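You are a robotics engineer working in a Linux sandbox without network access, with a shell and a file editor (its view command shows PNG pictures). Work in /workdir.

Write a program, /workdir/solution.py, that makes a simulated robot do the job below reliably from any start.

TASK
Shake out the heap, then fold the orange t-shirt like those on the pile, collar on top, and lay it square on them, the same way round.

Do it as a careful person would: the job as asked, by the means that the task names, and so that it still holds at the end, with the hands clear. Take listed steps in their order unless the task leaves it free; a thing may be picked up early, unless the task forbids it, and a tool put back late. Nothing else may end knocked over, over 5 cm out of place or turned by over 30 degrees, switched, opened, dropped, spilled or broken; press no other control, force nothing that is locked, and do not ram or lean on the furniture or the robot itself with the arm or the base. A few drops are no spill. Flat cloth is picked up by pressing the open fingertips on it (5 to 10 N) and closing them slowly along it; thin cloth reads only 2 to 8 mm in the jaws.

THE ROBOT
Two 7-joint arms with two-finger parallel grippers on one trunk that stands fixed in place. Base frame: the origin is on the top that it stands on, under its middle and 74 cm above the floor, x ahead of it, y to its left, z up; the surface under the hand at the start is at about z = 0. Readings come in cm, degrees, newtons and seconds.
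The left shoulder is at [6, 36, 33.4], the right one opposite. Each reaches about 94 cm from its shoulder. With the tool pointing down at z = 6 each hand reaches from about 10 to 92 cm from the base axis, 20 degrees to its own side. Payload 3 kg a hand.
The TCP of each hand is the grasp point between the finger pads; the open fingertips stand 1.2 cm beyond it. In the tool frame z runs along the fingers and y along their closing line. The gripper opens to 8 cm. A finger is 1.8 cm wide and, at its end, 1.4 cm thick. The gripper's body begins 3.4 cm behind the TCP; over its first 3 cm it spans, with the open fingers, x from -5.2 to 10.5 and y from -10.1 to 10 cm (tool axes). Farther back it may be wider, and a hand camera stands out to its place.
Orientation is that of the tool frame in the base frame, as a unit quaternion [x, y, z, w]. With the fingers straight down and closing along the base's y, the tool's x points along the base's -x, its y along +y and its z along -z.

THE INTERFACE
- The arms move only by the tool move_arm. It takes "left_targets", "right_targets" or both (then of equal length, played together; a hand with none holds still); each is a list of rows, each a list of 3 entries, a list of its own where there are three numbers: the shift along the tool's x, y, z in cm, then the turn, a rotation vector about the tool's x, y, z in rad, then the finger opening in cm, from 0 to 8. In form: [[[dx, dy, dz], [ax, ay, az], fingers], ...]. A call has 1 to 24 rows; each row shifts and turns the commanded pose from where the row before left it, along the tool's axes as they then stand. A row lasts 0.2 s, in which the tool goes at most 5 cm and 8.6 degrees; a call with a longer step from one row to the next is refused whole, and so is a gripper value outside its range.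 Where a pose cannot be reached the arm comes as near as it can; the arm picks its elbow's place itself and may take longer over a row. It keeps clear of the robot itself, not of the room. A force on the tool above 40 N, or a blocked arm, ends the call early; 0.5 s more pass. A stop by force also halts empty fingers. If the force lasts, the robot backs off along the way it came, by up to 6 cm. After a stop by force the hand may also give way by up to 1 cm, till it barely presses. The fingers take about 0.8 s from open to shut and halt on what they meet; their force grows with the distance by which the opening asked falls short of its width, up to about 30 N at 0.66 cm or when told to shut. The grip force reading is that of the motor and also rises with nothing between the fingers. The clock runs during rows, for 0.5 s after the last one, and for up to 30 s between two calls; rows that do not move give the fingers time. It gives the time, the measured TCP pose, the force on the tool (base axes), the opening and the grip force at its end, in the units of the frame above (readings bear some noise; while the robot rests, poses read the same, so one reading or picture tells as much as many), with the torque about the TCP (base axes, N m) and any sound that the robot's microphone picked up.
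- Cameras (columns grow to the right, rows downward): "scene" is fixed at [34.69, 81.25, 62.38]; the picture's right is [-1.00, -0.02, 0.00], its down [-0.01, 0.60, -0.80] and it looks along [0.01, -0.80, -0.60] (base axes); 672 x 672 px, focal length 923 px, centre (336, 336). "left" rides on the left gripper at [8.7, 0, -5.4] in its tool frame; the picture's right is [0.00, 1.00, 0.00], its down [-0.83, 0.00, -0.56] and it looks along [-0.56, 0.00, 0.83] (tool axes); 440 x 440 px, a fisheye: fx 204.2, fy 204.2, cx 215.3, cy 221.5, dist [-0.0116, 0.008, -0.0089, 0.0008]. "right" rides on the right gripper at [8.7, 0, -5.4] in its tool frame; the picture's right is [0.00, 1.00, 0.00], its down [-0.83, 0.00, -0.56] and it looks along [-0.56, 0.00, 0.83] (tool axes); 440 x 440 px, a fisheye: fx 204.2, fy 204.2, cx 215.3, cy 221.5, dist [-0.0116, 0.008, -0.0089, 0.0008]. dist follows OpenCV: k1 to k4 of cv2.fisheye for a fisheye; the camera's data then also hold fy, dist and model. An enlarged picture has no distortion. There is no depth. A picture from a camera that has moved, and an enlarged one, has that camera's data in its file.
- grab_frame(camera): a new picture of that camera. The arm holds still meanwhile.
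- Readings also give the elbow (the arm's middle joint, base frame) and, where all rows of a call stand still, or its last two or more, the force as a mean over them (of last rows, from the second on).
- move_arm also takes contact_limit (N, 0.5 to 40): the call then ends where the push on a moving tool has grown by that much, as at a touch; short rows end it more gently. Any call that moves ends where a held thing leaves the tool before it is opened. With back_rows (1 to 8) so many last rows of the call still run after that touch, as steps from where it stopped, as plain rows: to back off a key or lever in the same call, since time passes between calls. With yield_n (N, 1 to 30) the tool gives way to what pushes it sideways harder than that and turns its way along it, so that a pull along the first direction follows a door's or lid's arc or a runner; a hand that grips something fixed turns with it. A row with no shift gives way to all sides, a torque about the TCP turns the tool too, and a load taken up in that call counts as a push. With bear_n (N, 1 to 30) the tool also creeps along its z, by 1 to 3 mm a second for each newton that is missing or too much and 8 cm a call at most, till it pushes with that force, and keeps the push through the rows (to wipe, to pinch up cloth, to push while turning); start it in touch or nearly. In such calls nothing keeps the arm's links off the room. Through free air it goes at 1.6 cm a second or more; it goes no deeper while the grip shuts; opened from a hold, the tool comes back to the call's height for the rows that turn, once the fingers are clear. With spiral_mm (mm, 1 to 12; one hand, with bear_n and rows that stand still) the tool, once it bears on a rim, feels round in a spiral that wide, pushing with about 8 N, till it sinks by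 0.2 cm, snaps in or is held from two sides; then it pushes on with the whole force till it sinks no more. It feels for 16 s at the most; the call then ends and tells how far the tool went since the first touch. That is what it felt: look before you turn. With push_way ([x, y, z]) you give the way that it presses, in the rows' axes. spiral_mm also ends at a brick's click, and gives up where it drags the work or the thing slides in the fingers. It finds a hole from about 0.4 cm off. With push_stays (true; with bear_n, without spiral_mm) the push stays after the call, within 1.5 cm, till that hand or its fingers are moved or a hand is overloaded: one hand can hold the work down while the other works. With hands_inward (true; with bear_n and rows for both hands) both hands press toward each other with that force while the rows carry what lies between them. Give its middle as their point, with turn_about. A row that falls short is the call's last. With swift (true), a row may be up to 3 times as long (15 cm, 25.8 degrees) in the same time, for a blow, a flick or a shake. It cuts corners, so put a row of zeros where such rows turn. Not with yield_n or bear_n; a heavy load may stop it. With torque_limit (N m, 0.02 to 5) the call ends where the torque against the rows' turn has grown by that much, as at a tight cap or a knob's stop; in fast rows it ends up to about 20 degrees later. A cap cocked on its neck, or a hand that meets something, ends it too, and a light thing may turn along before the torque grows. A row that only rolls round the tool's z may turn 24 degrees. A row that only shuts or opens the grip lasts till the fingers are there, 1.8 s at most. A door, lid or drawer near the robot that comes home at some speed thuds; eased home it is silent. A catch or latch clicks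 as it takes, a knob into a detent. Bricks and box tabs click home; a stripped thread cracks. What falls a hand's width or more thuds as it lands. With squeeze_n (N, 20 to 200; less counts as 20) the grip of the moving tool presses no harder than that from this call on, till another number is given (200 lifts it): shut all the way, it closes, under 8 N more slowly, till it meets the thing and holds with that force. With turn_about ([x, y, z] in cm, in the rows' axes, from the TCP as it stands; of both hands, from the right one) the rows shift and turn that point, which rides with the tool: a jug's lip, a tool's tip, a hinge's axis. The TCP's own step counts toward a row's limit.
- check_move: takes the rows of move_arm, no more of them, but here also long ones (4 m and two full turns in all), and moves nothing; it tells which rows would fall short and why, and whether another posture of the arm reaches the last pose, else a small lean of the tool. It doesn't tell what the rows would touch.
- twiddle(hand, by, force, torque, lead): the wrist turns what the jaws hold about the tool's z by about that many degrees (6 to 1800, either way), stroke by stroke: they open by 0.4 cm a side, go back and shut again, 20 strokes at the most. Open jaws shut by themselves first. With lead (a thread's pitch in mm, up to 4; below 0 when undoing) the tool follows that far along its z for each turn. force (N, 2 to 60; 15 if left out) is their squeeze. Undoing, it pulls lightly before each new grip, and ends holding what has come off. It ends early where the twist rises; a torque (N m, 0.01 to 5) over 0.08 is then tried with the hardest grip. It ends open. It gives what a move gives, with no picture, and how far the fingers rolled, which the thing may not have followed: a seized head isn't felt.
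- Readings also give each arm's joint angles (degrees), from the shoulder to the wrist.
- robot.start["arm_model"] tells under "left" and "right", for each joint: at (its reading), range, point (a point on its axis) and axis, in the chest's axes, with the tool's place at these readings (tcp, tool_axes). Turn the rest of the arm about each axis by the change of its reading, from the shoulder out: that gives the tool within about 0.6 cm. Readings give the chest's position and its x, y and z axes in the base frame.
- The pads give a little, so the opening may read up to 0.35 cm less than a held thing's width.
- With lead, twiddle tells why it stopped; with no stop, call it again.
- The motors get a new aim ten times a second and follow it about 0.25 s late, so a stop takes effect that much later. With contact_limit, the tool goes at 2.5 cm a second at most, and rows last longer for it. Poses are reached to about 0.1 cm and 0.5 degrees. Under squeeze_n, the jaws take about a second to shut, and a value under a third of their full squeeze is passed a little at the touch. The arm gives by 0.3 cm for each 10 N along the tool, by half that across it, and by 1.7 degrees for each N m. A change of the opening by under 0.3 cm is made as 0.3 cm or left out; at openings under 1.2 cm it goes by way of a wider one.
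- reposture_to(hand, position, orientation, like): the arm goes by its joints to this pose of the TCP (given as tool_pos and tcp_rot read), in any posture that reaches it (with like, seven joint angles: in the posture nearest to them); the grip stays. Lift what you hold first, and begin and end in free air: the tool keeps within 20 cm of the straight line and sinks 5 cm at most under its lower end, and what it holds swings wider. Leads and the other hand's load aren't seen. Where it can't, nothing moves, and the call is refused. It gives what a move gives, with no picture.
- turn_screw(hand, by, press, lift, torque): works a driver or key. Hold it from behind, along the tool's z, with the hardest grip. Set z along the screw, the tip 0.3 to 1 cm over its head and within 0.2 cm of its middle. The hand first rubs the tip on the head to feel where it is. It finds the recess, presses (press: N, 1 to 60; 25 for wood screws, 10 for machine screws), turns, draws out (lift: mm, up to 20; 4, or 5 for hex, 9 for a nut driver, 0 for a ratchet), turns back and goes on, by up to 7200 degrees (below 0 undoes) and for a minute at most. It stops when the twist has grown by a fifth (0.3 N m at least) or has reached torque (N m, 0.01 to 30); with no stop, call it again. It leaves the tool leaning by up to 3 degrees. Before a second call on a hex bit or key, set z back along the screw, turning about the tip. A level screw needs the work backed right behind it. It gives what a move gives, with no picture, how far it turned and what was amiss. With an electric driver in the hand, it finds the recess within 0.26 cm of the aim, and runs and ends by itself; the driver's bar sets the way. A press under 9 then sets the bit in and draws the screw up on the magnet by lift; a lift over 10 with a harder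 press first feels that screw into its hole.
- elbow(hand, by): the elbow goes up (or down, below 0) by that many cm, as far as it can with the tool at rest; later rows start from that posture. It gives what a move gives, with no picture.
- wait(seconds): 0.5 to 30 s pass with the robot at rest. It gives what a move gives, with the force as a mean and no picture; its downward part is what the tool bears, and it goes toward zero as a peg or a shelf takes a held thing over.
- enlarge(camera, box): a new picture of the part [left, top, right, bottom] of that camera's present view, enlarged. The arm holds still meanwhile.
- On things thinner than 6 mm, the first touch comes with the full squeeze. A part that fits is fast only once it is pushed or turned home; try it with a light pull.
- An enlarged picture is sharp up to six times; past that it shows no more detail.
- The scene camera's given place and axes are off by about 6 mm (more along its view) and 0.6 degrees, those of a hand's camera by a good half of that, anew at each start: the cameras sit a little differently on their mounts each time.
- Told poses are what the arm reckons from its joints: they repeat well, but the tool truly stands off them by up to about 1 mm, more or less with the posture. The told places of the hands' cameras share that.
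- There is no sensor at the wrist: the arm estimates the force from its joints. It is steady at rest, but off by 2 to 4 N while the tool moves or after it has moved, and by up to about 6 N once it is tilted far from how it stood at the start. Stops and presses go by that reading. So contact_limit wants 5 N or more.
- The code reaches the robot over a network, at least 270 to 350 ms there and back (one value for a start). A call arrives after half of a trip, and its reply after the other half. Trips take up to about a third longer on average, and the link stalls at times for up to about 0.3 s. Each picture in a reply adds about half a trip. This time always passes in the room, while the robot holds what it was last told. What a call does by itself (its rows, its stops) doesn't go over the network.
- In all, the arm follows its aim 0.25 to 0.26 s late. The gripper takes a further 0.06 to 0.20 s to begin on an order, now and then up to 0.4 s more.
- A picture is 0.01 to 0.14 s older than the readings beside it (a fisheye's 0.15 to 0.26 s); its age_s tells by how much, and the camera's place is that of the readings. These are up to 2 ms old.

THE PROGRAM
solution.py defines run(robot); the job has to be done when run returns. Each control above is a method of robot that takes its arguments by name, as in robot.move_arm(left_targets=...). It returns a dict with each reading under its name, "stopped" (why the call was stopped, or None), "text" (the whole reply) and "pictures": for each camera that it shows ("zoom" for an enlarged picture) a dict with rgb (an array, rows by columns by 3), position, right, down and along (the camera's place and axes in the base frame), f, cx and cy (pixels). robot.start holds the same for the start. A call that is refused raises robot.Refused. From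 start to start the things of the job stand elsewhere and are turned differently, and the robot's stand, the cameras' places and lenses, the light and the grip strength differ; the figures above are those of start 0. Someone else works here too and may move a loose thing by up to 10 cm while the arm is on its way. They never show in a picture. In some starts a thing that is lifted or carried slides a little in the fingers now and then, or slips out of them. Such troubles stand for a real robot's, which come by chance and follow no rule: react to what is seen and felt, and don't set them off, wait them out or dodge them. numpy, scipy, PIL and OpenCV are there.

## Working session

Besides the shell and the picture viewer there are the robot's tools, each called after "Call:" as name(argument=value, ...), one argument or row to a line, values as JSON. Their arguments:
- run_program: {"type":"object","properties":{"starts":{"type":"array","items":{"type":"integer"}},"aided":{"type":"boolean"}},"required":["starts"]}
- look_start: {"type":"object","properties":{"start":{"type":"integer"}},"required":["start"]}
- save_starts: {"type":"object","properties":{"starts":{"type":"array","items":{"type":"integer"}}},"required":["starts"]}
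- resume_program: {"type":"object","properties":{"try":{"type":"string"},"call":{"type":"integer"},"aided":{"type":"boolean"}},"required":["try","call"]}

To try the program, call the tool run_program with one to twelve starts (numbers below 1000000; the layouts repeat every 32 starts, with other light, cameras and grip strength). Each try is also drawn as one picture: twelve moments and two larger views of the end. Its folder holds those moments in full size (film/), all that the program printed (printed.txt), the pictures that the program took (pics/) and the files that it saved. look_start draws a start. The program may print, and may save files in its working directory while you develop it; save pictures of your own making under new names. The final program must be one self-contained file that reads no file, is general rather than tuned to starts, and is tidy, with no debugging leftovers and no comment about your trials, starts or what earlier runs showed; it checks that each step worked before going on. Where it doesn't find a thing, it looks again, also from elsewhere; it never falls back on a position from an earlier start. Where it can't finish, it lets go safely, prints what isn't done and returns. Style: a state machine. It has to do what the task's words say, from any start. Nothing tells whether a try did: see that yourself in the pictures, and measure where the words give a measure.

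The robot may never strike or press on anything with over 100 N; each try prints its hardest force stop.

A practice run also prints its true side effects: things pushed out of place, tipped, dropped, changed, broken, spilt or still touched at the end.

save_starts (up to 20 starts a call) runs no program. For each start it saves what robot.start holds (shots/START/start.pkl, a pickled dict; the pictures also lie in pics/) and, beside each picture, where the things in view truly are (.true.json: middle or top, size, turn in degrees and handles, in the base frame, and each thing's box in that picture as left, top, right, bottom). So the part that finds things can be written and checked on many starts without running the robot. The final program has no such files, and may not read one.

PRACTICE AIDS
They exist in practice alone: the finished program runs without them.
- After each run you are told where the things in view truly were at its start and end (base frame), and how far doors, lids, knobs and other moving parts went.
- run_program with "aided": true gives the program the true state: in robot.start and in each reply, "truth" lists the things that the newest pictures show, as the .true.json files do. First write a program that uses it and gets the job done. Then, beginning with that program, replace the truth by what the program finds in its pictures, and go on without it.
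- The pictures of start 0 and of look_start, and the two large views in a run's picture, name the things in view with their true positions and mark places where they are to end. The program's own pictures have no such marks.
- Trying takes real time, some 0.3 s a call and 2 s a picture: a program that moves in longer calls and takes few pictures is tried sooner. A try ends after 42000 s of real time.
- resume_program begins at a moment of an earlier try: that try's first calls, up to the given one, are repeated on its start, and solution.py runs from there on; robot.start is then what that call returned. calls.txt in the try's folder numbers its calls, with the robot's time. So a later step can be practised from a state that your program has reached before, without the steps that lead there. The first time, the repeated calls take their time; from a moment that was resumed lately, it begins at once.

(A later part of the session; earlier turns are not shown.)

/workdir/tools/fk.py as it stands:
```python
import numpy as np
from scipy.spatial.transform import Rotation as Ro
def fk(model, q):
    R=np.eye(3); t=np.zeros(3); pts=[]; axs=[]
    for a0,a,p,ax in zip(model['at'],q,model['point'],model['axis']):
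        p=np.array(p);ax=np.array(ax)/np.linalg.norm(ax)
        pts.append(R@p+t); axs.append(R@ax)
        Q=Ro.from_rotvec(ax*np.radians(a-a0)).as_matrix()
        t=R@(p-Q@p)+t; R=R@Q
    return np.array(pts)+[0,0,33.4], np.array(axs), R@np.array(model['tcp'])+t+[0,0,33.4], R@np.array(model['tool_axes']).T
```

View /workdir/viz/b.png

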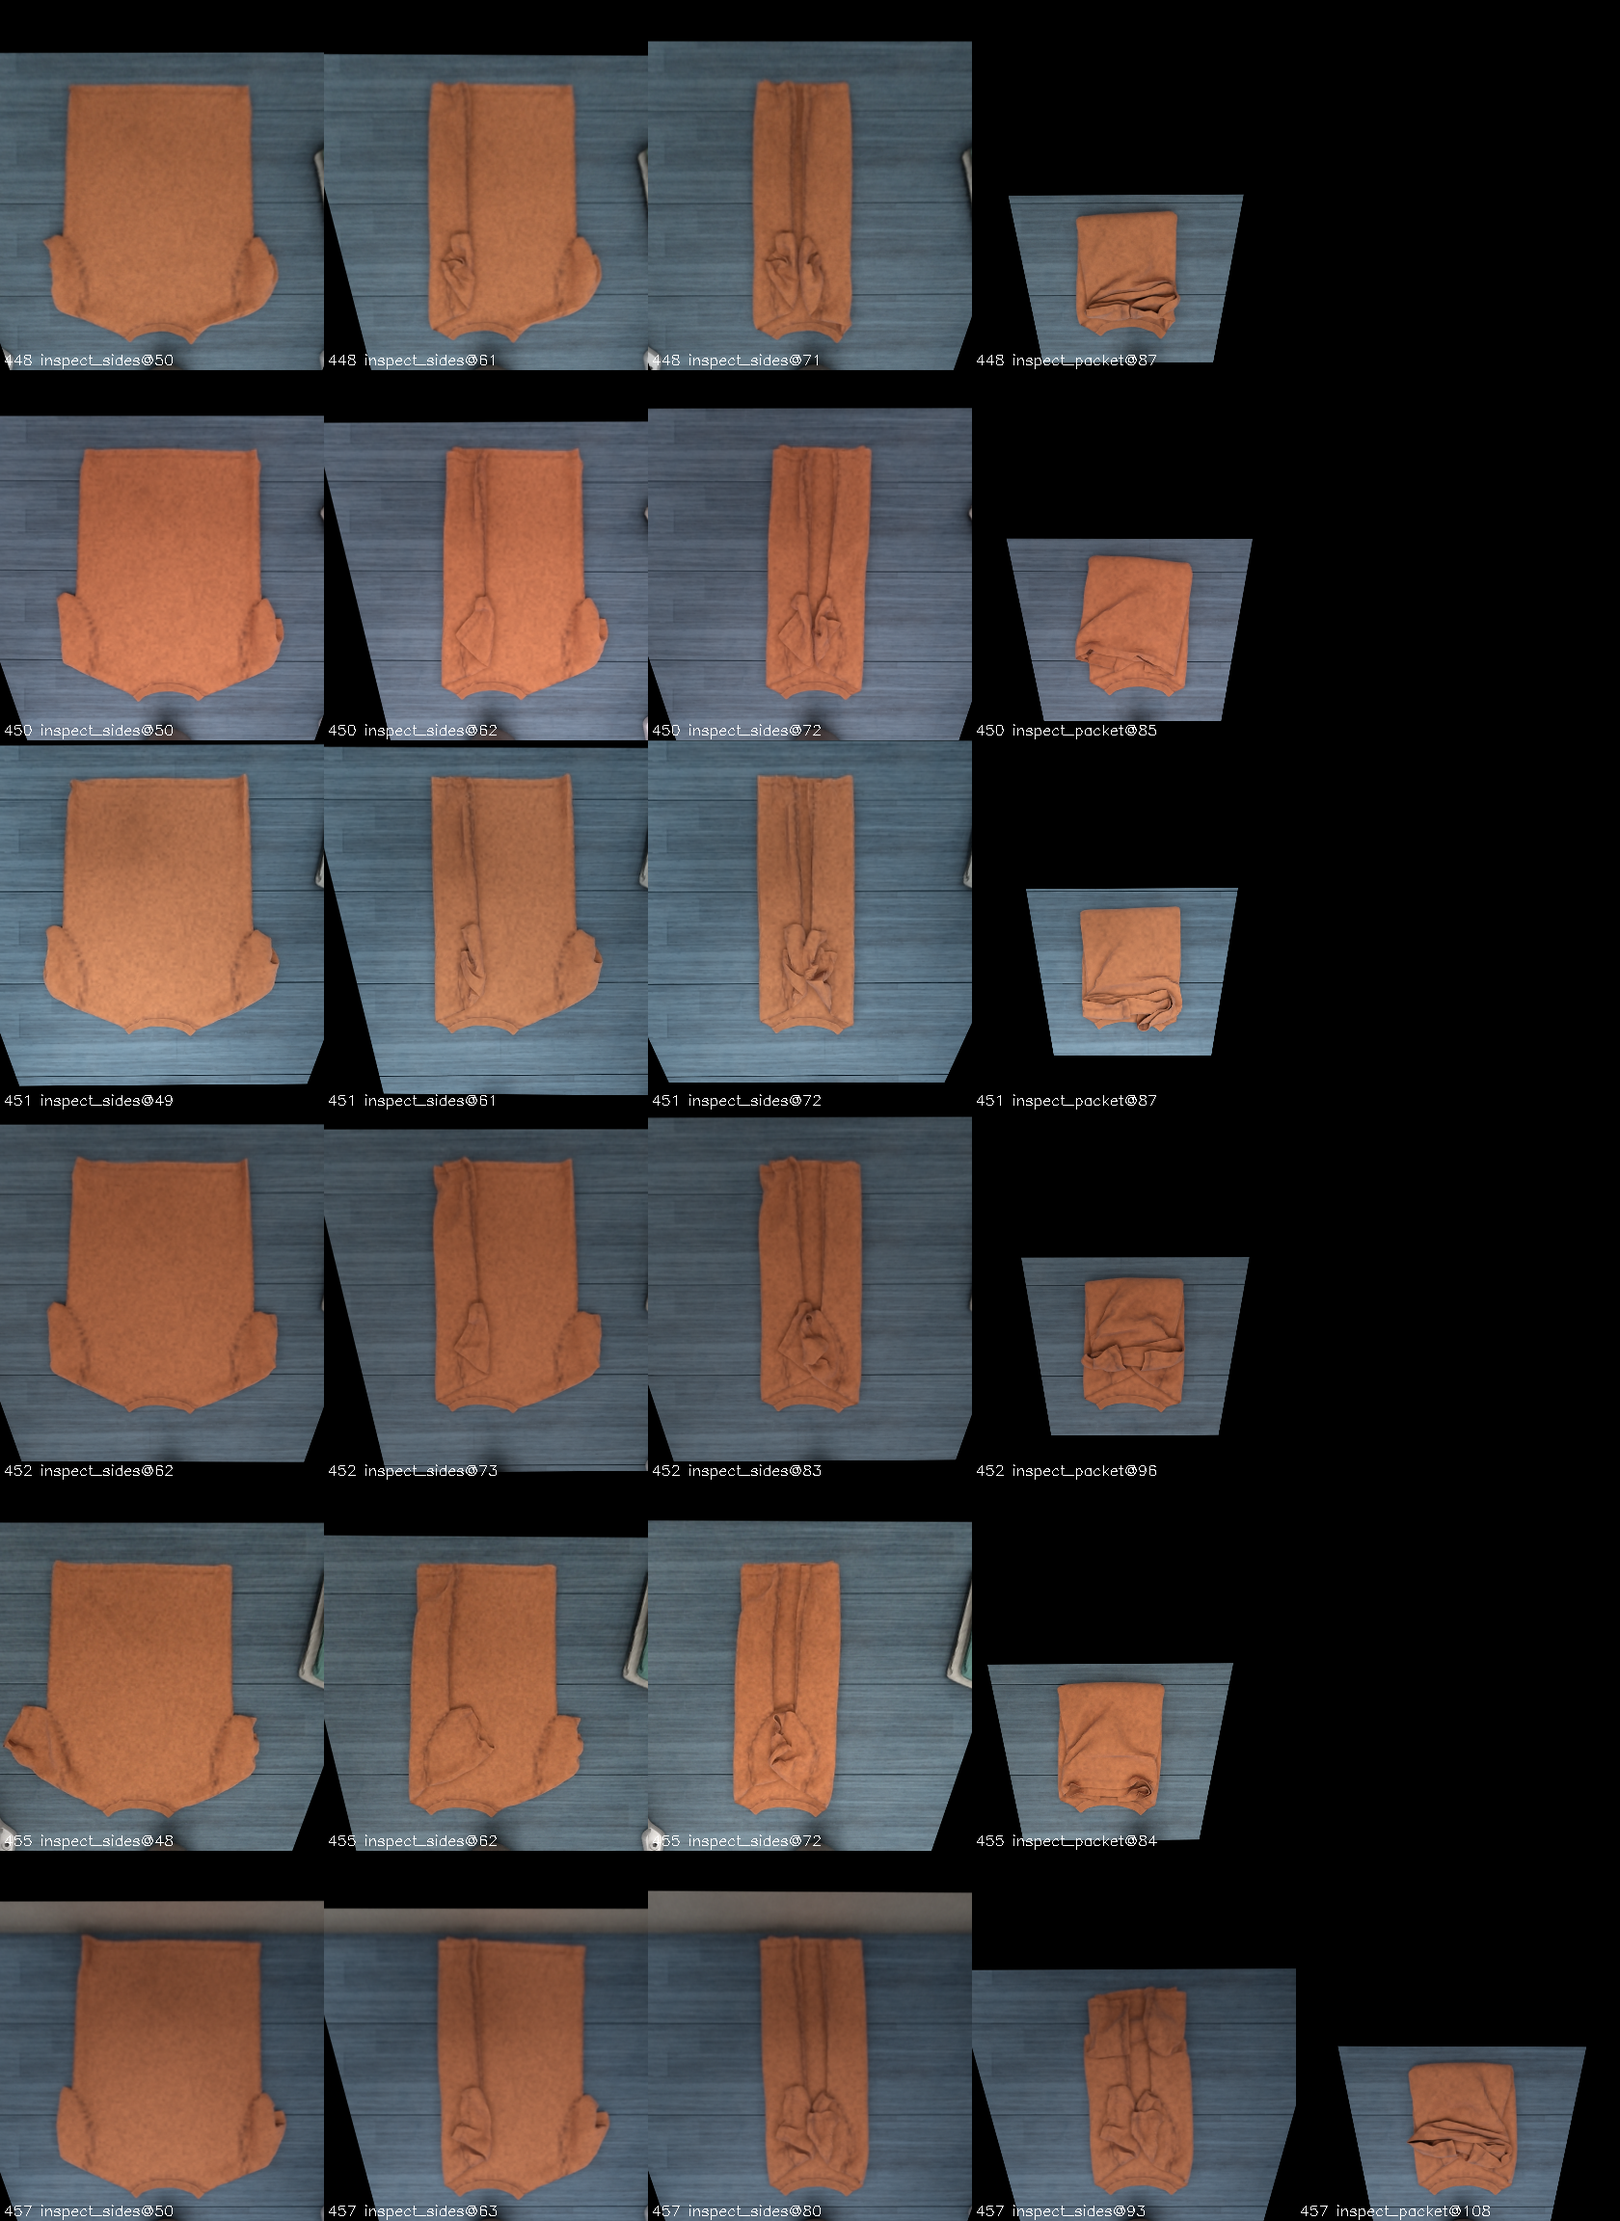

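View /workdir/viz/a.png

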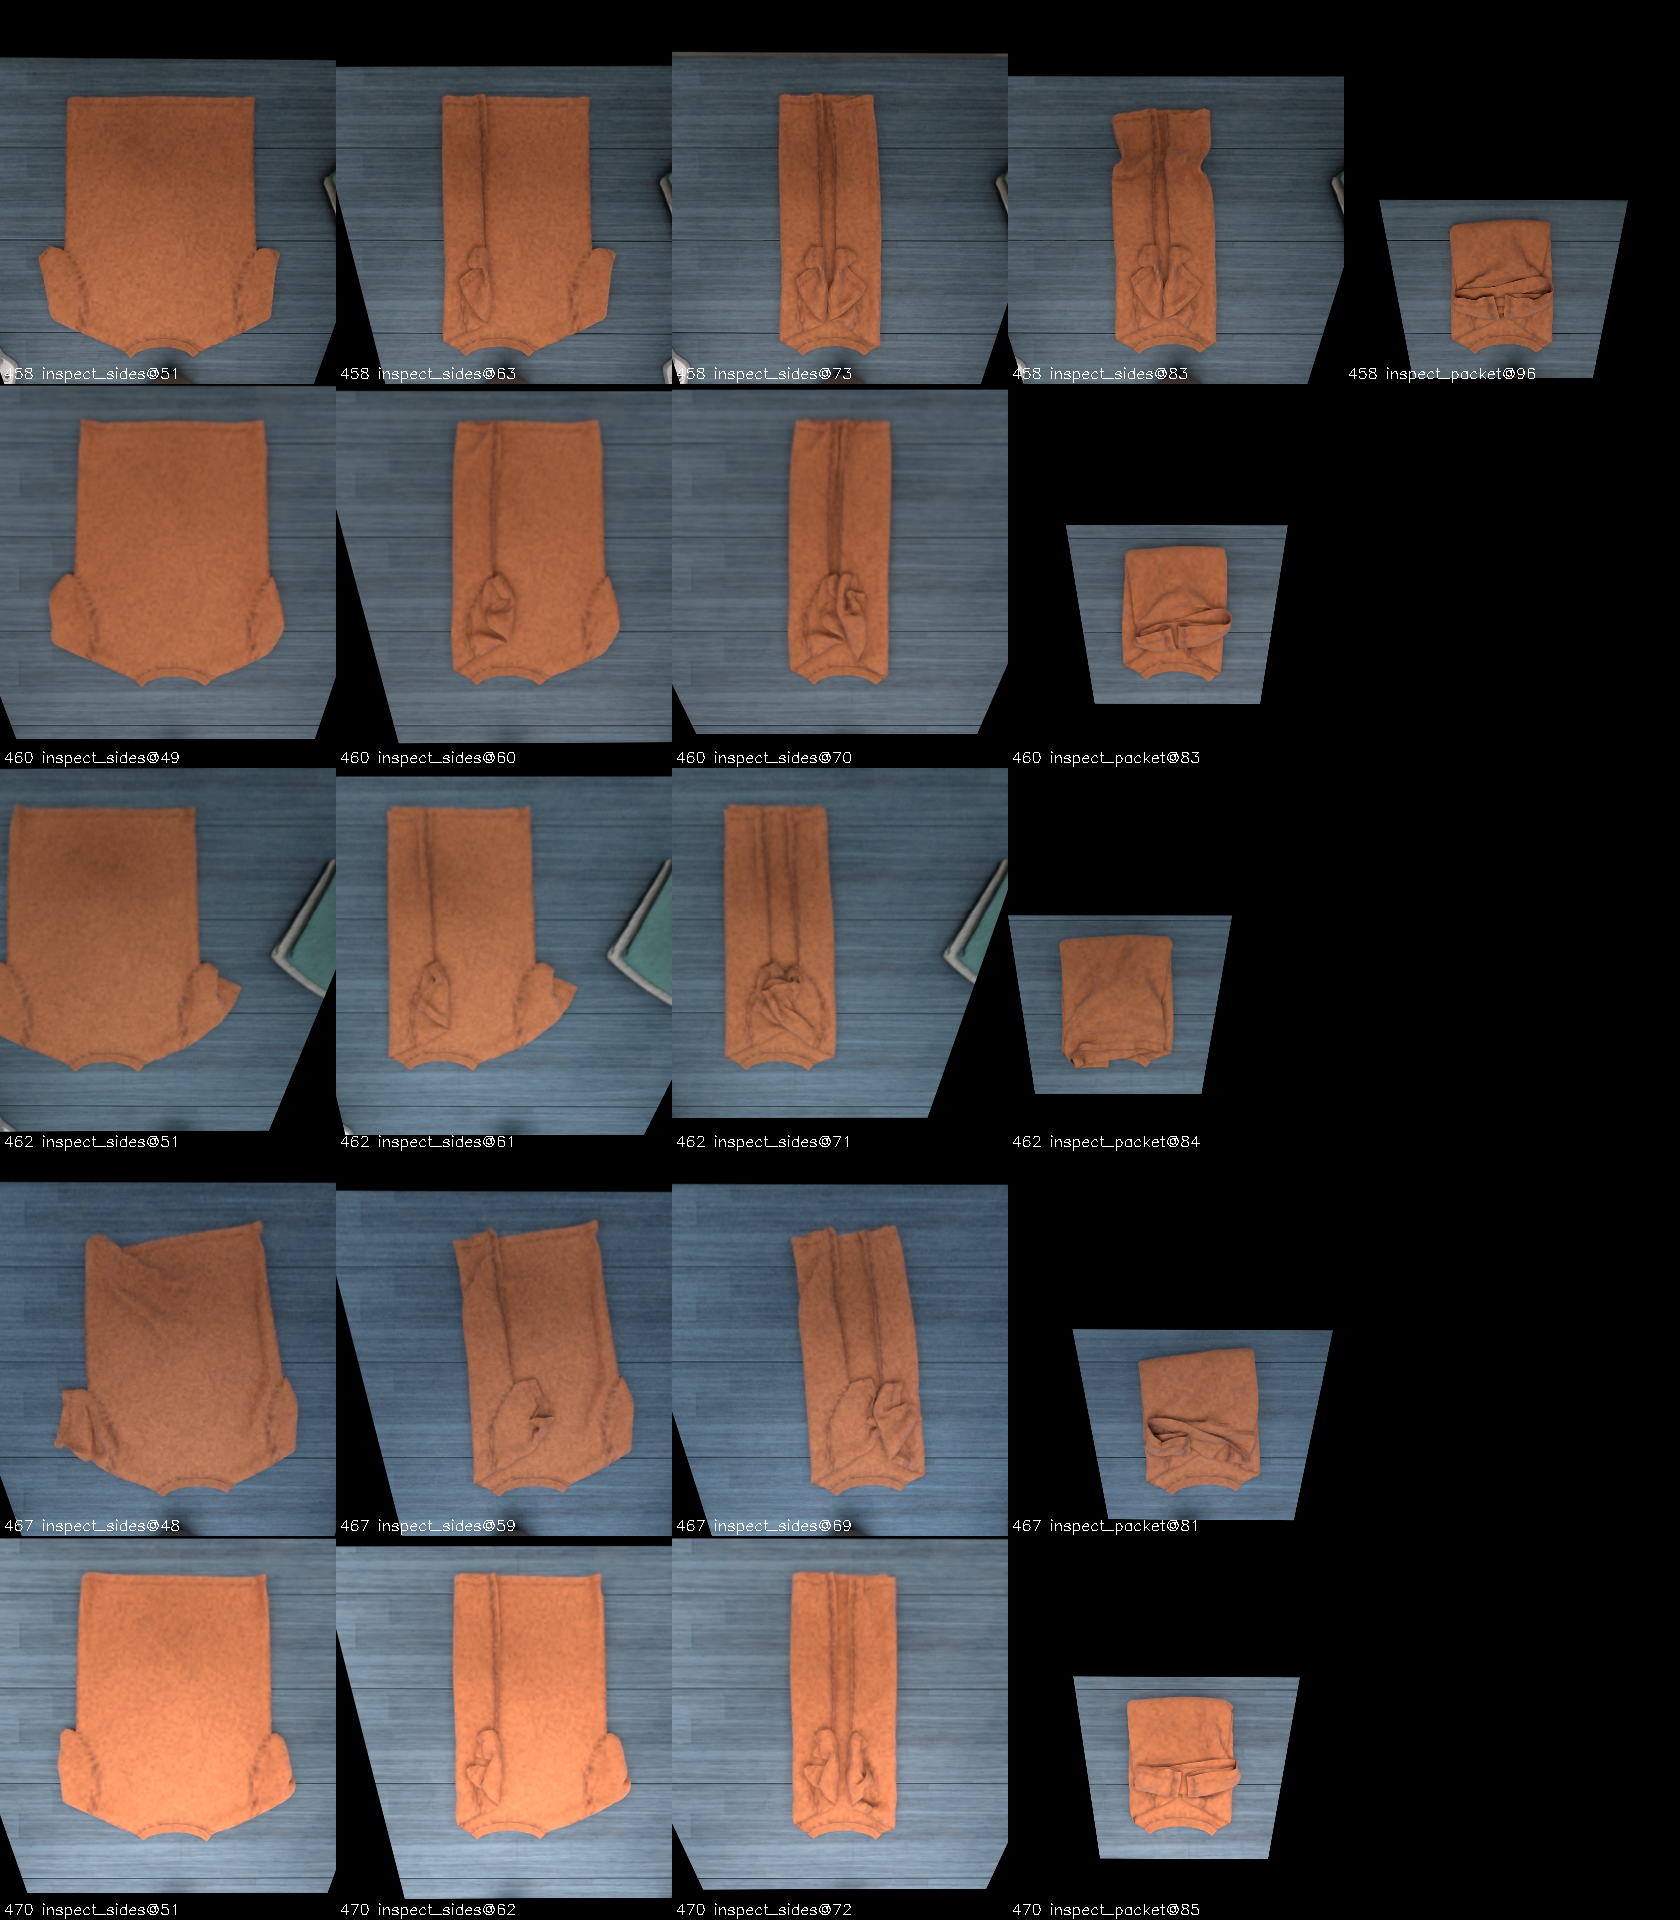

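```bash
cd /workdir; ls runs/028_start455/film | tail -5; python3 tools/rows.py 028 477 s=6 box=2,54,-24,24 tags=inspect_sides,inspect_packet per=6 grid=0; grep -E '^==|TROUBLE|over|spread' runs/028_start477/notes.txt | sed -n '5,70p' | cut -c1-170
```

```text
07_124s.png
08_165s.png
09_194s.png
10_223s.png
11_251s.png
(312, 1728, 3)
== shake_open call 22 t 44.1 real 822
== inspect call 31 t 76.0 real 1780
== spread_out call 35 t 82.7 real 1806
   spread Spread(top=([5.5, 0. ]), down=([1., 0.]), length=43.0, collar_shows=False)
== inspect_sides call 45 t 116.0 real 2348
   spread Spread(top=([7. , 3.6]), down=([ 1. , -0.1]), length=40.46, collar_shows=False)
   over [array([37.4, 16.3, 13.5, 14.7]), array([37.3, 15.7, 13.5, 23.2])]
== spread_out call 49 t 120.5 real 2364
   spread Spread(top=([7.5, 0. ]), down=([1., 0.]), length=43.0, collar_shows=False)
== inspect_sides call 60 t 153.8 real 2862
   spread Spread(top=([ 5. , -4.5]), down=([1. , 0.1]), length=43.57, collar_shows=True)
   over [array([39.4, 15.7, 13.6, 19.4]), array([39.4, 15.8, 13.4, 17.7])]
== fold_side call 65 t 160.3 real 2994
== inspect_sides call 75 t 185.0 real 3448
   spread Spread(top=([ 6. , -3.3]), down=([1. , 0.1]), length=42.42, collar_shows=True)
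   over [array([13.6, 18.2]), array([38.4, 15.3, 13.6, 18.1])]
== fold_side call 78 t 189.1 real 3463
== inspect_sides call 85 t 207.3 real 3740
   spread Spread(top=([ 6. , -3.5]), down=([1. , 0.1]), length=42.43, collar_shows=True)
   over [array([], dtype=float64), array([38.3, 15.4, 13.4, 18. ])]
== fold_side call 88 t 211.3 real 3756
== inspect_sides call 95 t 229.0 real 3987
   spread Spread(top=([ 6.5, -4.2]), down=([1. , 0.1]), length=42.40, collar_shows=True)
   over [array([], dtype=float64), array([13.5, 15.9])]
== fold_side call 98 t 231.7 real 4000
== inspect_sides call 105 t 253.6 real 4400
   spread Spread(top=([ 6.6, -4. ]), down=([1. , 0.1]), length=42.31, collar_shows=True)
   over [array([], dtype=float64), array([], dtype=float64)]
== draw_in call 108 t 256.9 real 4414
   TROUBLE a pinch caught too little cloth
== recover call 112 t 269.6 real 4493
== inspect_sides call 115 t 275.0 real 4550
   spread Spread(top=([ 6.6, -4. ]), down=([1. , 0.1]), length=42.29, collar_shows=True)
   over [array([], dtype=float64), array([], dtype=float64)]
== draw_in call 118 t 278.0 real 4562
   TROUBLE a pinch caught too little cloth
== recover call 122 t 291.3 real 4628
== inspect_sides call 125 t 296.6 real 4682
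   spread Spread(top=([ 6.6, -4. ]), down=([1. , 0.1]), length=42.28, collar_shows=True)
   over [array([], dtype=float64), array([], dtype=float64)]
== draw_in call 128 t 299.5 real 4693
== inspect_sides call 135 t 318.4 real 4872
   spread Spread(top=([ 6.4, -4.1]), down=([1. , 0.2]), length=33.20, collar_shows=True)
   over [array([], dtype=float64), array([], dtype=float64)]
== fold_hem call 138 t 321.5 real 4884
   TROUBLE a pinch caught too little cloth
== recover call 142 t 334.2 real 4975
== inspect_sides call 145 t 344.8 real 5113
   spread Spread(top=([ 6.4, -4. ]), down=([1. , 0.2]), length=33.28, collar_shows=True)
   over [array([], dtype=float64), array([], dtype=float64)]
== fold_hem call 148 t 349.4 real 5125
   TROUBLE a pinch caught too little cloth
== recover call 152 t 362.4 real 5216
== inspect_sides call 155 t 367.6 real 5279
   spread Spread(top=([ 6.5, -4. ]), down=([1. , 0.2]), length=33.60, collar_shows=True)
   over [array([], dtype=float64), array([], dtype=float64)]
== fold_hem call 158 t 372.2 real 5292
   TROUBLE a pinch caught too little cloth
== recover call 162 t 383.9 real 5377
```

View /workdir/viz/a.png

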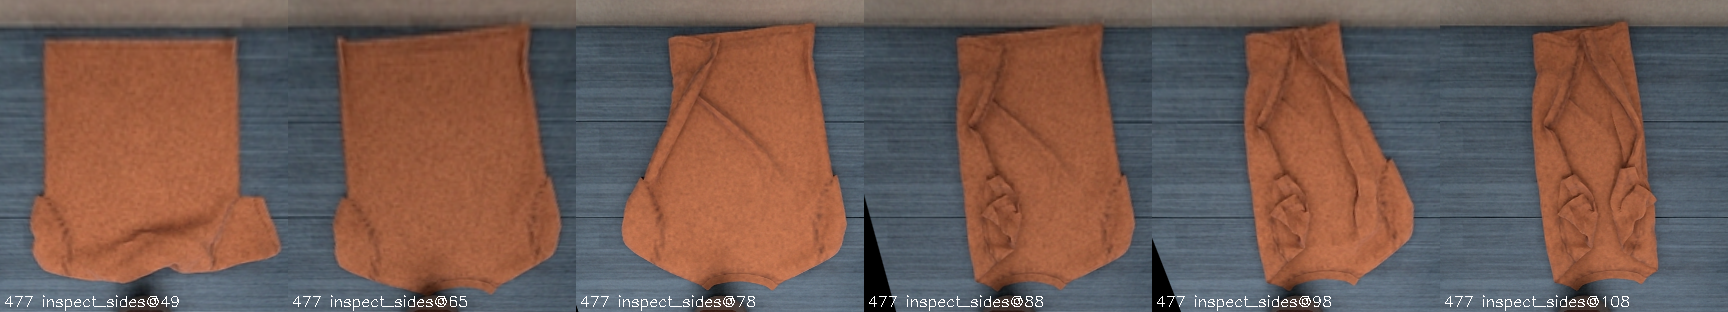

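View /workdir/runs/028_start455/film.png

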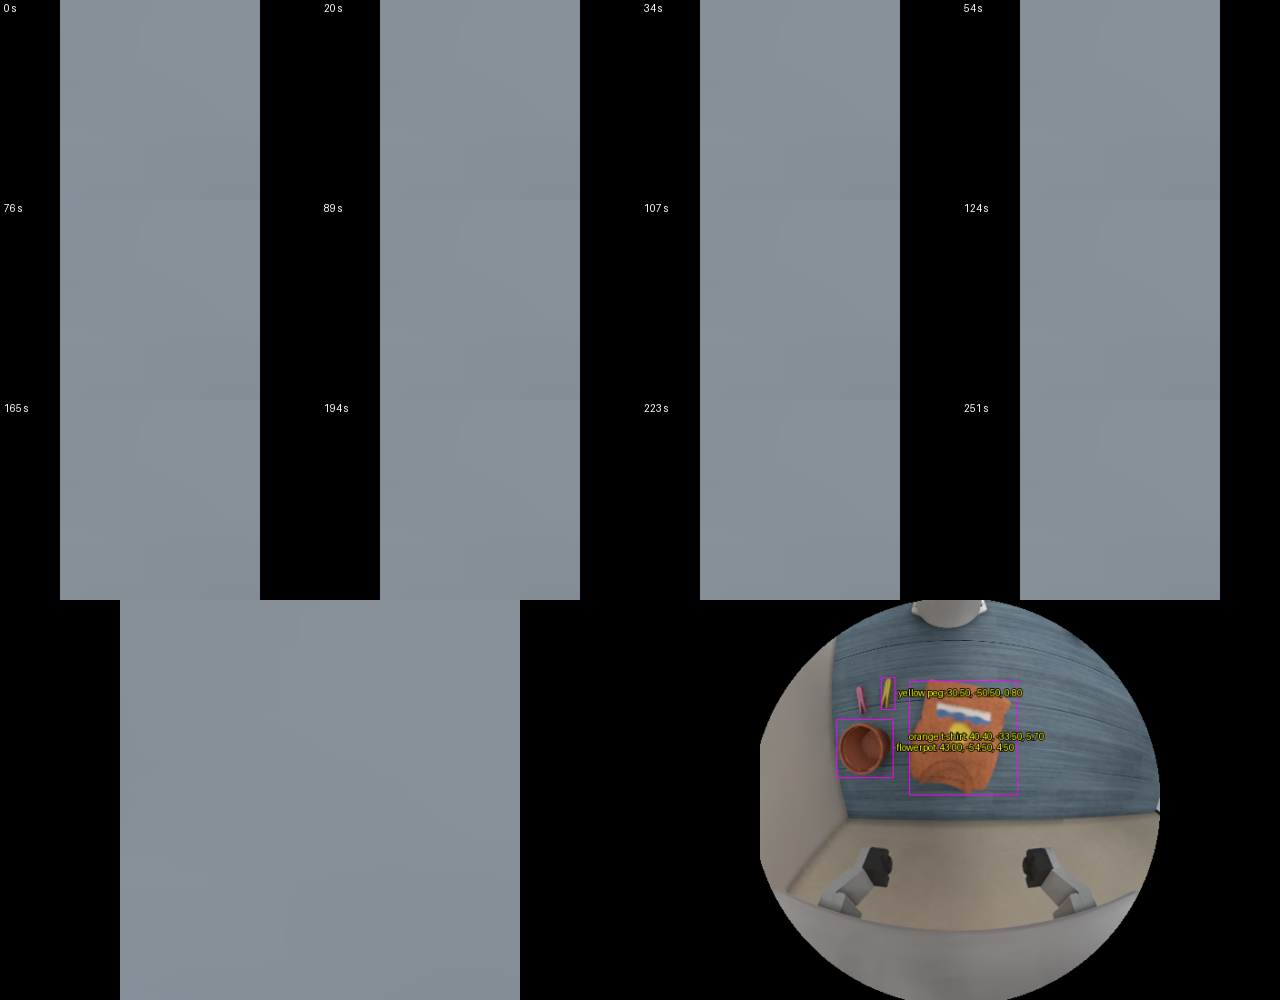

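```bash
cd /workdir; python3 tools/pinches.py 028 fold_side draw_in fold_hem stack | cut -c1-200 | head -120
```

```text
draw_in     L 028_start457  85 ( 43.6,  7.7,1.6) drift 1.1 @-132 along -10 across  -3 gap 0.35 
draw_in     L 028_start477 112 ( 37.4,  7.0,2.0) drift 1.1 @-128 along -14 across   2 gap 0.45 
draw_in     L 028_start477 132 ( 35.3,  7.2,2.1) drift 1.1 @-128 along -14 across   2 gap 0.36 
draw_in     L 028_start458  77 ( 43.8,  9.4,1.7) drift 1.2 @-118 along -13 across   4 gap 0.34 
draw_in     L 028_start477 122 ( 37.5,  6.8,2.2) drift 1.1 @-113 along -13 across   4 gap 0.39 
draw_in     R 028_start458  77 ( 44.2, -3.4,1.9) drift 1.1 @  79 along -20 across -24 gap 0.34 
draw_in     R 028_start457  85 ( 43.9, -6.9,1.9) drift 1.1 @  55 along -14 across -23 gap 0.22 
draw_in     R 028_start477 132 ( 37.1, -7.8,2.3) drift 1.1 @  61 along -17 across -21 gap 0.15 
draw_in     R 028_start477 112 ( 39.1, -7.5,2.2) drift 1.2 @  62 along -16 across -20 gap 0.00 
draw_in     R 028_start477 122 ( 39.1, -7.4,2.5) drift 1.2 @  75 along -22 across -15 gap 0.00 
fold_hem    L 028_start455  76 ( 49.2, 10.8,2.0) drift 2.4 @-174 along  -3 across -30 gap 0.49 
fold_hem    L 028_start452  88 ( 54.8,  6.9,2.0) drift 2.6 @-172 along  -3 across -29 gap 0.69 
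fold_hem    L 028_start458  87 ( 44.9,  9.0,1.8) drift 2.5 @-173 along  -3 across -25 gap 0.65 
fold_hem    L 028_start451  76 ( 57.0,  7.8,1.8) drift 2.7 @-173 along  -3 across -25 gap 0.67 
fold_hem    L 028_start450  76 ( 50.5,  5.1,1.9) drift 2.4 @-173 along  -3 across -25 gap 0.40 
fold_hem    L 028_start467  73 ( 50.2,  6.1,1.9) drift 2.6 @-168 along  -5 across -25 gap 0.38 
fold_hem    L 028_start470  76 ( 57.0,  6.7,1.9) drift 2.7 @-173 along  -4 across -25 gap 0.53 
fold_hem    L 028_start448  75 ( 48.9,  8.3,1.8) drift 2.8 @-172 along  -3 across -25 gap 0.49 
fold_hem    L 028_start460  74 ( 57.2,  6.8,1.8) drift 2.7 @-174 along  -2 across -25 gap 0.52 
fold_hem    L 028_start462  75 ( 57.1, 18.0,1.8) drift 2.6 @-174 along  -2 across -24 gap 0.55 
fold_hem    L 028_start457  97 ( 38.8,  6.5,1.9) drift 2.5 @-173 along  -2 across -21 gap 0.42 
fold_hem    L 028_start477 142 ( 32.8,  7.3,1.8) drift 2.6 @-164 along  -6 across -20 gap 0.42 
fold_hem    L 028_start477 152 ( 32.4,  7.4,2.1) drift 2.6 @-166 along  -5 across -19 gap 0.48 
fold_hem    L 028_start477 162 ( 32.3,  7.7,1.7) drift 2.6 @-163 along  -6 across -19 gap 0.45 
fold_hem    R 028_start462  75 ( 57.0,  5.5,1.9) drift 2.6 @ 172 along  -3 across  24 gap 0.35 
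fold_hem    R 028_start452  88 ( 54.7, -5.4,1.9) drift 2.4 @ 172 along  -4 across  25 gap 0.45 
fold_hem    R 028_start455  76 ( 48.8, -1.9,1.9) drift 2.9 @ 174 along  -2 across  25 gap 0.58 
fold_hem    R 028_start470  76 ( 57.1, -5.7,1.9) drift 2.4 @ 171 along  -5 across  30 gap 0.51 
fold_hem    R 028_start467  73 ( 51.1, -7.0,1.8) drift 2.6 @ 178 along  -0 across  31 gap 0.27 
fold_hem    R 028_start477 152 ( 34.8, -4.6,2.5) drift 3.4 @-174 along   4 across  34 gap 0.00 
fold_hem    R 028_start457  97 ( 39.2, -5.5,1.9) drift 2.9 @ 174 along  -9 across  34 gap 0.61 
fold_hem    R 028_start448  75 ( 49.1, -3.5,1.9) drift 2.6 @ 169 along  -7 across  34 gap 0.54 
fold_hem    R 028_start450  76 ( 50.1, -7.0,1.9) drift 2.5 @ 171 along  -6 across  34 gap 0.47 
fold_hem    R 028_start460  74 ( 57.3, -5.0,1.9) drift 2.5 @ 171 along  -4 across  35 gap 0.47 
fold_hem    R 028_start477 162 ( 34.9, -4.2,2.6) drift 3.4 @-175 along   2 across  35 gap 0.00 
fold_hem    R 028_start458  87 ( 45.3, -2.6,1.9) drift 2.5 @ 170 along  -6 across  35 gap 0.54 
fold_hem    R 028_start451  76 ( 57.2, -4.1,1.9) drift 2.5 @ 172 along  -5 across  35 gap 0.54 
fold_hem    R 028_start477 142 ( 35.3, -4.4,2.3) drift 3.3 @-176 along   3 across  35 gap 0.00 
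fold_side   L 028_start457  56 ( 49.5, 12.2,1.8) drift 1.6 @ -85 along   4 across -15 gap 0.32 
fold_side   L 028_start477 102 ( 21.5,-16.0,1.7) drift 1.5 @  98 along  -1 across  -5 gap 0.45 
fold_side   L 028_start458  67 ( 22.8,-14.1,1.7) drift 1.6 @  94 along  -0 across  -5 gap 0.51 
fold_side   L 028_start455  66 ( 23.4,-12.6,1.6) drift 1.6 @  90 along  -0 across  -5 gap 0.44 
fold_side   L 028_start460  64 ( 31.9,-14.9,1.8) drift 1.6 @  90 along   0 across  -0 gap 0.68 
fold_side   L 028_start462  65 ( 31.7, -8.1,1.5) drift 1.4 @  94 along  -0 across  -0 gap 0.27 
fold_side   L 028_start450  66 ( 24.8,-16.6,1.8) drift 1.6 @  90 along   0 across   0 gap 0.56 
fold_side   L 028_start467  63 ( 26.4,-17.7,1.8) drift 1.6 @  97 along   1 across   0 gap 0.19 
fold_side   L 028_start452  77 ( 29.6,-16.2,1.6) drift 1.5 @  86 along   0 across   0 gap 0.39 
fold_side   L 028_start451  65 ( 31.3,-15.9,1.7) drift 1.5 @  90 along  -0 across   0 gap 0.34 
fold_side   L 028_start470  66 ( 31.7,-16.1,1.7) drift 1.6 @  90 along  -0 across   1 gap 0.61 
fold_side   L 028_start448  65 ( 23.1,-15.7,2.0) drift 1.7 @  93 along   1 across   1 gap 0.46 
fold_side   L 028_start458  57 ( 49.2, 15.3,1.5) drift 1.6 @ -90 along  -0 across   5 gap 0.54 
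fold_side   L 028_start452  67 ( 56.6, 14.0,1.6) drift 1.5 @ -94 along  -0 across   5 gap 0.27 
fold_side   L 028_start470  56 ( 58.8, 12.9,1.5) drift 1.6 @ -94 along  -0 across   5 gap 0.25 
fold_side   L 028_start460  54 ( 59.3, 13.2,1.5) drift 1.6 @ -97 along  -0 across   5 gap 0.26 
fold_side   L 028_start467  53 ( 50.5, 12.2,1.7) drift 1.5 @ -90 along  -0 across   5 gap 0.26 
fold_side   L 028_start451  55 ( 58.7, 14.3,1.5) drift 1.5 @ -90 along  -0 across   5 gap 0.34 
fold_side   L 028_start457  71 ( 21.6,-17.5,1.8) drift 1.5 @  90 along   1 across   5 gap 0.29 
fold_side   L 028_start450  56 ( 51.8, 12.2,1.6) drift 1.6 @ -89 along   1 across   5 gap 0.47 
fold_side   L 028_start455  54 ( 51.3, 17.5,1.6) drift 1.5 @ -93 along   0 across   5 gap 0.34 
fold_side   L 028_start448  55 ( 50.7, 14.5,1.6) drift 1.6 @ -94 along   0 across   5 gap 0.24 
fold_side   L 028_start462  55 ( 58.5, 24.8,1.5) drift 1.5 @ -94 along  -0 across   5 gap 0.35 
fold_side   L 028_start477  92 ( 45.2,-12.7,1.6) drift 1.5 @  85 along  -2 across  20 gap 0.36 
fold_side   R 028_start457  56 ( 21.9, 16.4,1.7) drift 1.6 @ -86 along  -1 across -10 gap 0.35 
fold_side   R 028_start462  65 ( 58.9, -0.6,1.6) drift 1.5 @  92 along  -0 across  -9 gap 0.39 
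fold_side   R 028_start470  66 ( 58.9,-12.5,1.5) drift 1.5 @  90 along   0 across  -6 gap 0.29 
fold_side   R 028_start460  54 ( 31.6, 18.2,1.7) drift 1.6 @ -86 along  -0 across  -6 gap 0.26 
fold_side   R 028_start451  55 ( 30.6, 18.3,1.7) drift 1.6 @ -91 along   1 across  -5 gap 0.54 
fold_side   R 028_start462  55 ( 30.9, 29.1,1.7) drift 1.6 @ -87 along   0 across  -5 gap 0.43 
fold_side   R 028_start450  66 ( 51.6,-12.8,1.5) drift 1.5 @  90 along   1 across  -5 gap 0.22 
fold_side   R 028_start467  63 ( 53.0,-11.8,1.5) drift 1.5 @  97 along  -0 across  -5 gap 0.29 
fold_side   R 028_start477  72 ( 42.8, 13.0,1.6) drift 1.5 @ -79 along  -1 across  -5 gap 0.30 
fold_side   R 028_start451  65 ( 58.8,-10.9,1.5) drift 1.7 @  89 along   0 across  -5 gap 0.24 
fold_side   R 028_start452  77 ( 56.5,-11.3,1.5) drift 1.5 @  89 along   0 across  -5 gap 0.24 
fold_side   R 028_start455  66 ( 50.6, -8.2,1.6) drift 1.6 @  89 along  -0 across  -5 gap 0.33 
fold_side   R 028_start455  54 ( 23.8, 25.2,1.5) drift 1.6 @ -91 along   0 across  -5 gap 0.30 
fold_side   R 028_start460  64 ( 59.3,-12.3,1.5) drift 1.6 @  93 along  -1 across  -5 gap 0.44 
fold_side   R 028_start448  65 ( 50.6,-11.4,1.6) drift 1.6 @  93 along  -1 across  -5 gap 0.30 
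fold_side   R 028_start458  67 ( 49.5,-10.4,1.5) drift 1.5 @  94 along  -1 across  -4 gap 0.34 
fold_side   R 028_start450  56 ( 24.9, 16.1,1.7) drift 1.6 @ -90 along   0 across  -1 gap 0.34 
fold_side   R 028_start458  57 ( 22.2, 19.2,1.8) drift 1.6 @ -86 along   0 across  -0 gap 0.34 
fold_side   R 028_start470  56 ( 31.1, 16.6,1.8) drift 1.6 @ -94 along  -0 across  -0 gap 0.27 
fold_side   R 028_start452  67 ( 29.5, 18.0,1.6) drift 1.5 @ -90 along  -0 across  -0 gap 0.42 
fold_side   R 028_start448  55 ( 22.5, 17.8,1.7) drift 1.5 @ -90 along  -0 across   0 gap 0.43 
fold_side   R 028_start467  53 ( 23.1, 16.6,1.5) drift 1.5 @ -86 along  -0 across   0 gap 0.30 
fold_side   R 028_start477  82 ( 18.3, 13.4,1.9) drift 1.6 @ -90 along  -0 across  10 gap 0.39 
fold_side   R 028_start457  71 ( 49.5,-13.3,1.7) drift 1.5 @  83 along  -1 across  15 gap 0.58 
stack       L 028_start455  88 ( 28.5, 11.5,2.2) drift 2.6 @-179 along -10 across -26 gap 0.79 
stack       L 028_start460  87 ( 35.9,  7.1,2.0) drift 2.5 @-178 along -11 across -26 gap 0.83 
stack       L 028_start450  89 ( 31.1,  7.2,2.0) drift 2.8 @-178 along -11 across -24 gap 0.84 
stack       L 028_start462  89 ( 35.2, 18.0,2.8) drift 2.8 @-173 along -13 across -23 gap 0.74 
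stack       L 028_start451  91 ( 34.3,  7.7,2.1) drift 2.6 @-174 along -13 across -23 gap 0.83 
stack       L 028_start452 100 ( 34.3,  7.1,2.2) drift 2.6 @-173 along -12 across -23 gap 0.69 
stack       L 028_start470  89 ( 36.3,  6.5,2.1) drift 2.6 @-174 along -12 across -23 gap 0.80 
stack       L 028_start457 112 ( 26.5,  6.5,2.1) drift 2.8 @-172 along -12 across -19 gap 0.93 
stack       L 028_start467  85 ( 29.3,  4.2,2.2) drift 2.7 @-172 along -13 across -18 gap 0.70 
stack       L 028_start448  91 ( 26.5,  8.2,2.2) drift 2.7 @-175 along -11 across -15 gap 0.78 
stack       L 028_start458 100 ( 26.6,  8.8,2.2) drift 2.5 @-173 along -11 across -14 gap 0.82 
stack       L 028_start448 102 ( 24.8,-30.6,6.8) drift 2.2 @  -6 along   9 across  51 gap 0.38 
stack       R 028_start448 102 ( 27.1,-43.1,6.1) drift 2.8 @  23 along -10 across -38 gap 0.73 
stack       R 028_start462  89 ( 35.5,  4.2,2.2) drift 2.6 @ 179 along -10 across  20 gap 0.74 
stack       R 028_start467  85 ( 30.0, -9.9,2.5) drift 3.2 @ 176 along -16 across  29 gap 0.75 
stack       R 028_start457 112 ( 27.1, -7.0,2.9) drift 2.8 @ 173 along -18 across  32 gap 0.51 
stack       R 028_start458 100 ( 26.6, -3.2,2.0) drift 2.8 @ 172 along -19 across  32 gap 0.82 
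stack       R 028_start450  89 ( 30.2, -6.2,2.2) drift 2.7 @ 169 along -15 across  32 gap 0.71 
stack       R 028_start452 100 ( 34.0, -5.3,2.2) drift 2.9 @ 171 along -14 across  32 gap 0.72 
stack       R 028_start455  88 ( 28.1, -1.9,2.9) drift 3.0 @ 170 along -15 across  33 gap 0.74 
stack       R 028_start460  87 ( 35.5, -5.1,2.1) drift 3.0 @ 171 along -15 across  33 gap 0.99 
stack       R 028_start470  89 ( 36.3, -6.0,2.1) drift 2.7 @ 170 along -15 across  33 gap 0.74 
stack       R 028_start451  91 ( 34.3, -4.9,2.7) drift 2.9 @ 173 along -14 across  33 gap 0.80 
stack       R 028_start448  91 ( 26.3, -4.0,2.1) drift 3.0 @ 175 along -12 across  34 gap 0.76 /workdir/tools/pinches.py:20: RuntimeWarning: invalid value encountered in divide
  dp=cur[h][0]-prev[h][0]; dr=dp[:2]-up[:2]/up[2]*dp[2]; u=dr/np.linalg.norm(dr)
```

```bash
cd /workdir; python3 tools/rows.py 028 477 s=7 box=2,54,-24,24 tags=inspect_sides,inspect_packet per=4 grid=0 skip=6 n=4; cat tools/rows.py | head -50; cat tools/pinches.py
```

```text
(364, 1344, 3)
# rows.py RUN [starts...] : one row of plan views (zoom pics) per start -> viz/a.png
import sys,glob,re,pickle,numpy as np,cv2
sys.path.insert(0,'/workdir/tools')
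from geo import *
run=sys.argv[1]; starts=[int(a) for a in sys.argv[2:] if a.isdigit()]
opt=dict(a.split('=') for a in sys.argv[2:] if '=' in a)
s=float(opt.get('s',3.2)); tags=opt.get('tags','').split(',') if 'tags' in opt else None
x0,x1,y0,y1=[int(v) for v in opt.get('box','5,75,-35,50').split(',')]
z=float(opt.get('z',0.6)); per=int(opt.get('per',7))
dirs=sorted(glob.glob(f'/workdir/runs/{run}_start*'),key=lambda d:int(d.split('start')[1]))
rows=[]
for d in dirs:
    st=int(d.split('start')[1])
    if starts and st not in starts: continue
    try: P=pickle.load(open(d+'/pics.pkl','rb'))
    except Exception: continue
    ims=[]
    for k,p in enumerate(P):
        last=k+1==len(P) or P[k+1]['call']!=p['call']+1
        if not (p['zoom'] or (last and p['tag']!='survey' and opt.get('all'))): continue
        if tags and p['tag'] not in tags: continue
        im=grid(top(p,z,x0,x1,y0,y1,s),x0,x1,y0,y1,s) if opt.get('grid','1')=='1' else top(p,z,x0,x1,y0,y1,s)
        cv2.putText(im,f"{st} {p['tag']}@{p['call']}",(3,im.shape[0]-6),0,0.5,(255,255,255),1)
        ims.append(im)
    ims=ims[int(opt.get('skip',0)):][:int(opt.get('n',99))]
    if opt.get('flow'): rows+=ims
    elif ims: rows.append(ims[-per:] if opt.get('tail') else ims[:per])
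if opt.get('flow'): rows=[rows[i:i+per] for i in range(0,len(rows),per)]
n=max(map(len,rows)); blank=np.zeros_like(rows[0][0])
out=np.vstack([np.hstack(r+[blank]*(n-len(r))) for r in rows])
cv2.imwrite('/workdir/viz/a.png',out[...,::-1]);print(out.shape)
# pinches.py RUN.. : every pinch with its lean relative to the drift
import re,glob,pickle,numpy as np,sys
sys.path.insert(0,'/workdir/tools')
from fk import fk
M=pickle.load(open('/workdir/shots/0/start.pkl','rb'))['arm_model']
out=[]
for run in [a for a in sys.argv[1:] if a[0].isdigit()]:
  for d in sorted(glob.glob(f'/workdir/runs/{run}_start*')):
    try: L=open(d+'/log.txt').read().split('\n')
    except: continue
    prev=None
    for l in L:
        m=re.findall(r'([LR])\(([^)]*)\) g([\d.]+) F\(([^)]*)\) J\(([^)]*)\)',l)
        if len(m)<2: continue
        cur={h:(np.array([float(x) for x in p.split(',')]),float(g),[float(x) for x in J.split(',')]) for h,p,g,F,J in m}
        if prev:
            for h in 'LR':
                if prev[h][1]>2.8 and cur[h][1]<1.4 and cur[h][0][2]<9:
                    R=fk(M['left' if h=='L' else 'right'],cur[h][2]+[0])[3]; up=-R[:,2]
                    dp=cur[h][0]-prev[h][0]; dr=dp[:2]-up[:2]/up[2]*dp[2]; u=dr/np.linalg.norm(dr)
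                    al=np.degrees(np.arcsin(up[:2]@u)); ac=np.degrees(np.arcsin(up[:2]@[-u[1],u[0]]))
                    out.append((l.split()[1],h,d.split('/')[-1],l.split()[0],cur[h][0],np.linalg.norm(dr),np.degrees(np.arctan2(u[1],u[0])),al,ac,cur[h][1],'STOP' if 'stopped' in l else ''))
        prev=cur
want=[a for a in sys.argv[1:] if not a[0].isdigit()]
for o in sorted(out,key=lambda o:(o[0],o[1],o[8])):
    if want and o[0] not in want: continue
    print('%-11s %s %s %3s (%5.1f,%5.1f,%.1f) drift %.1f @%4.0f along %3.0f across %3.0f gap %.2f %s'%(*o[:4],*o[4],*o[5:]))
```

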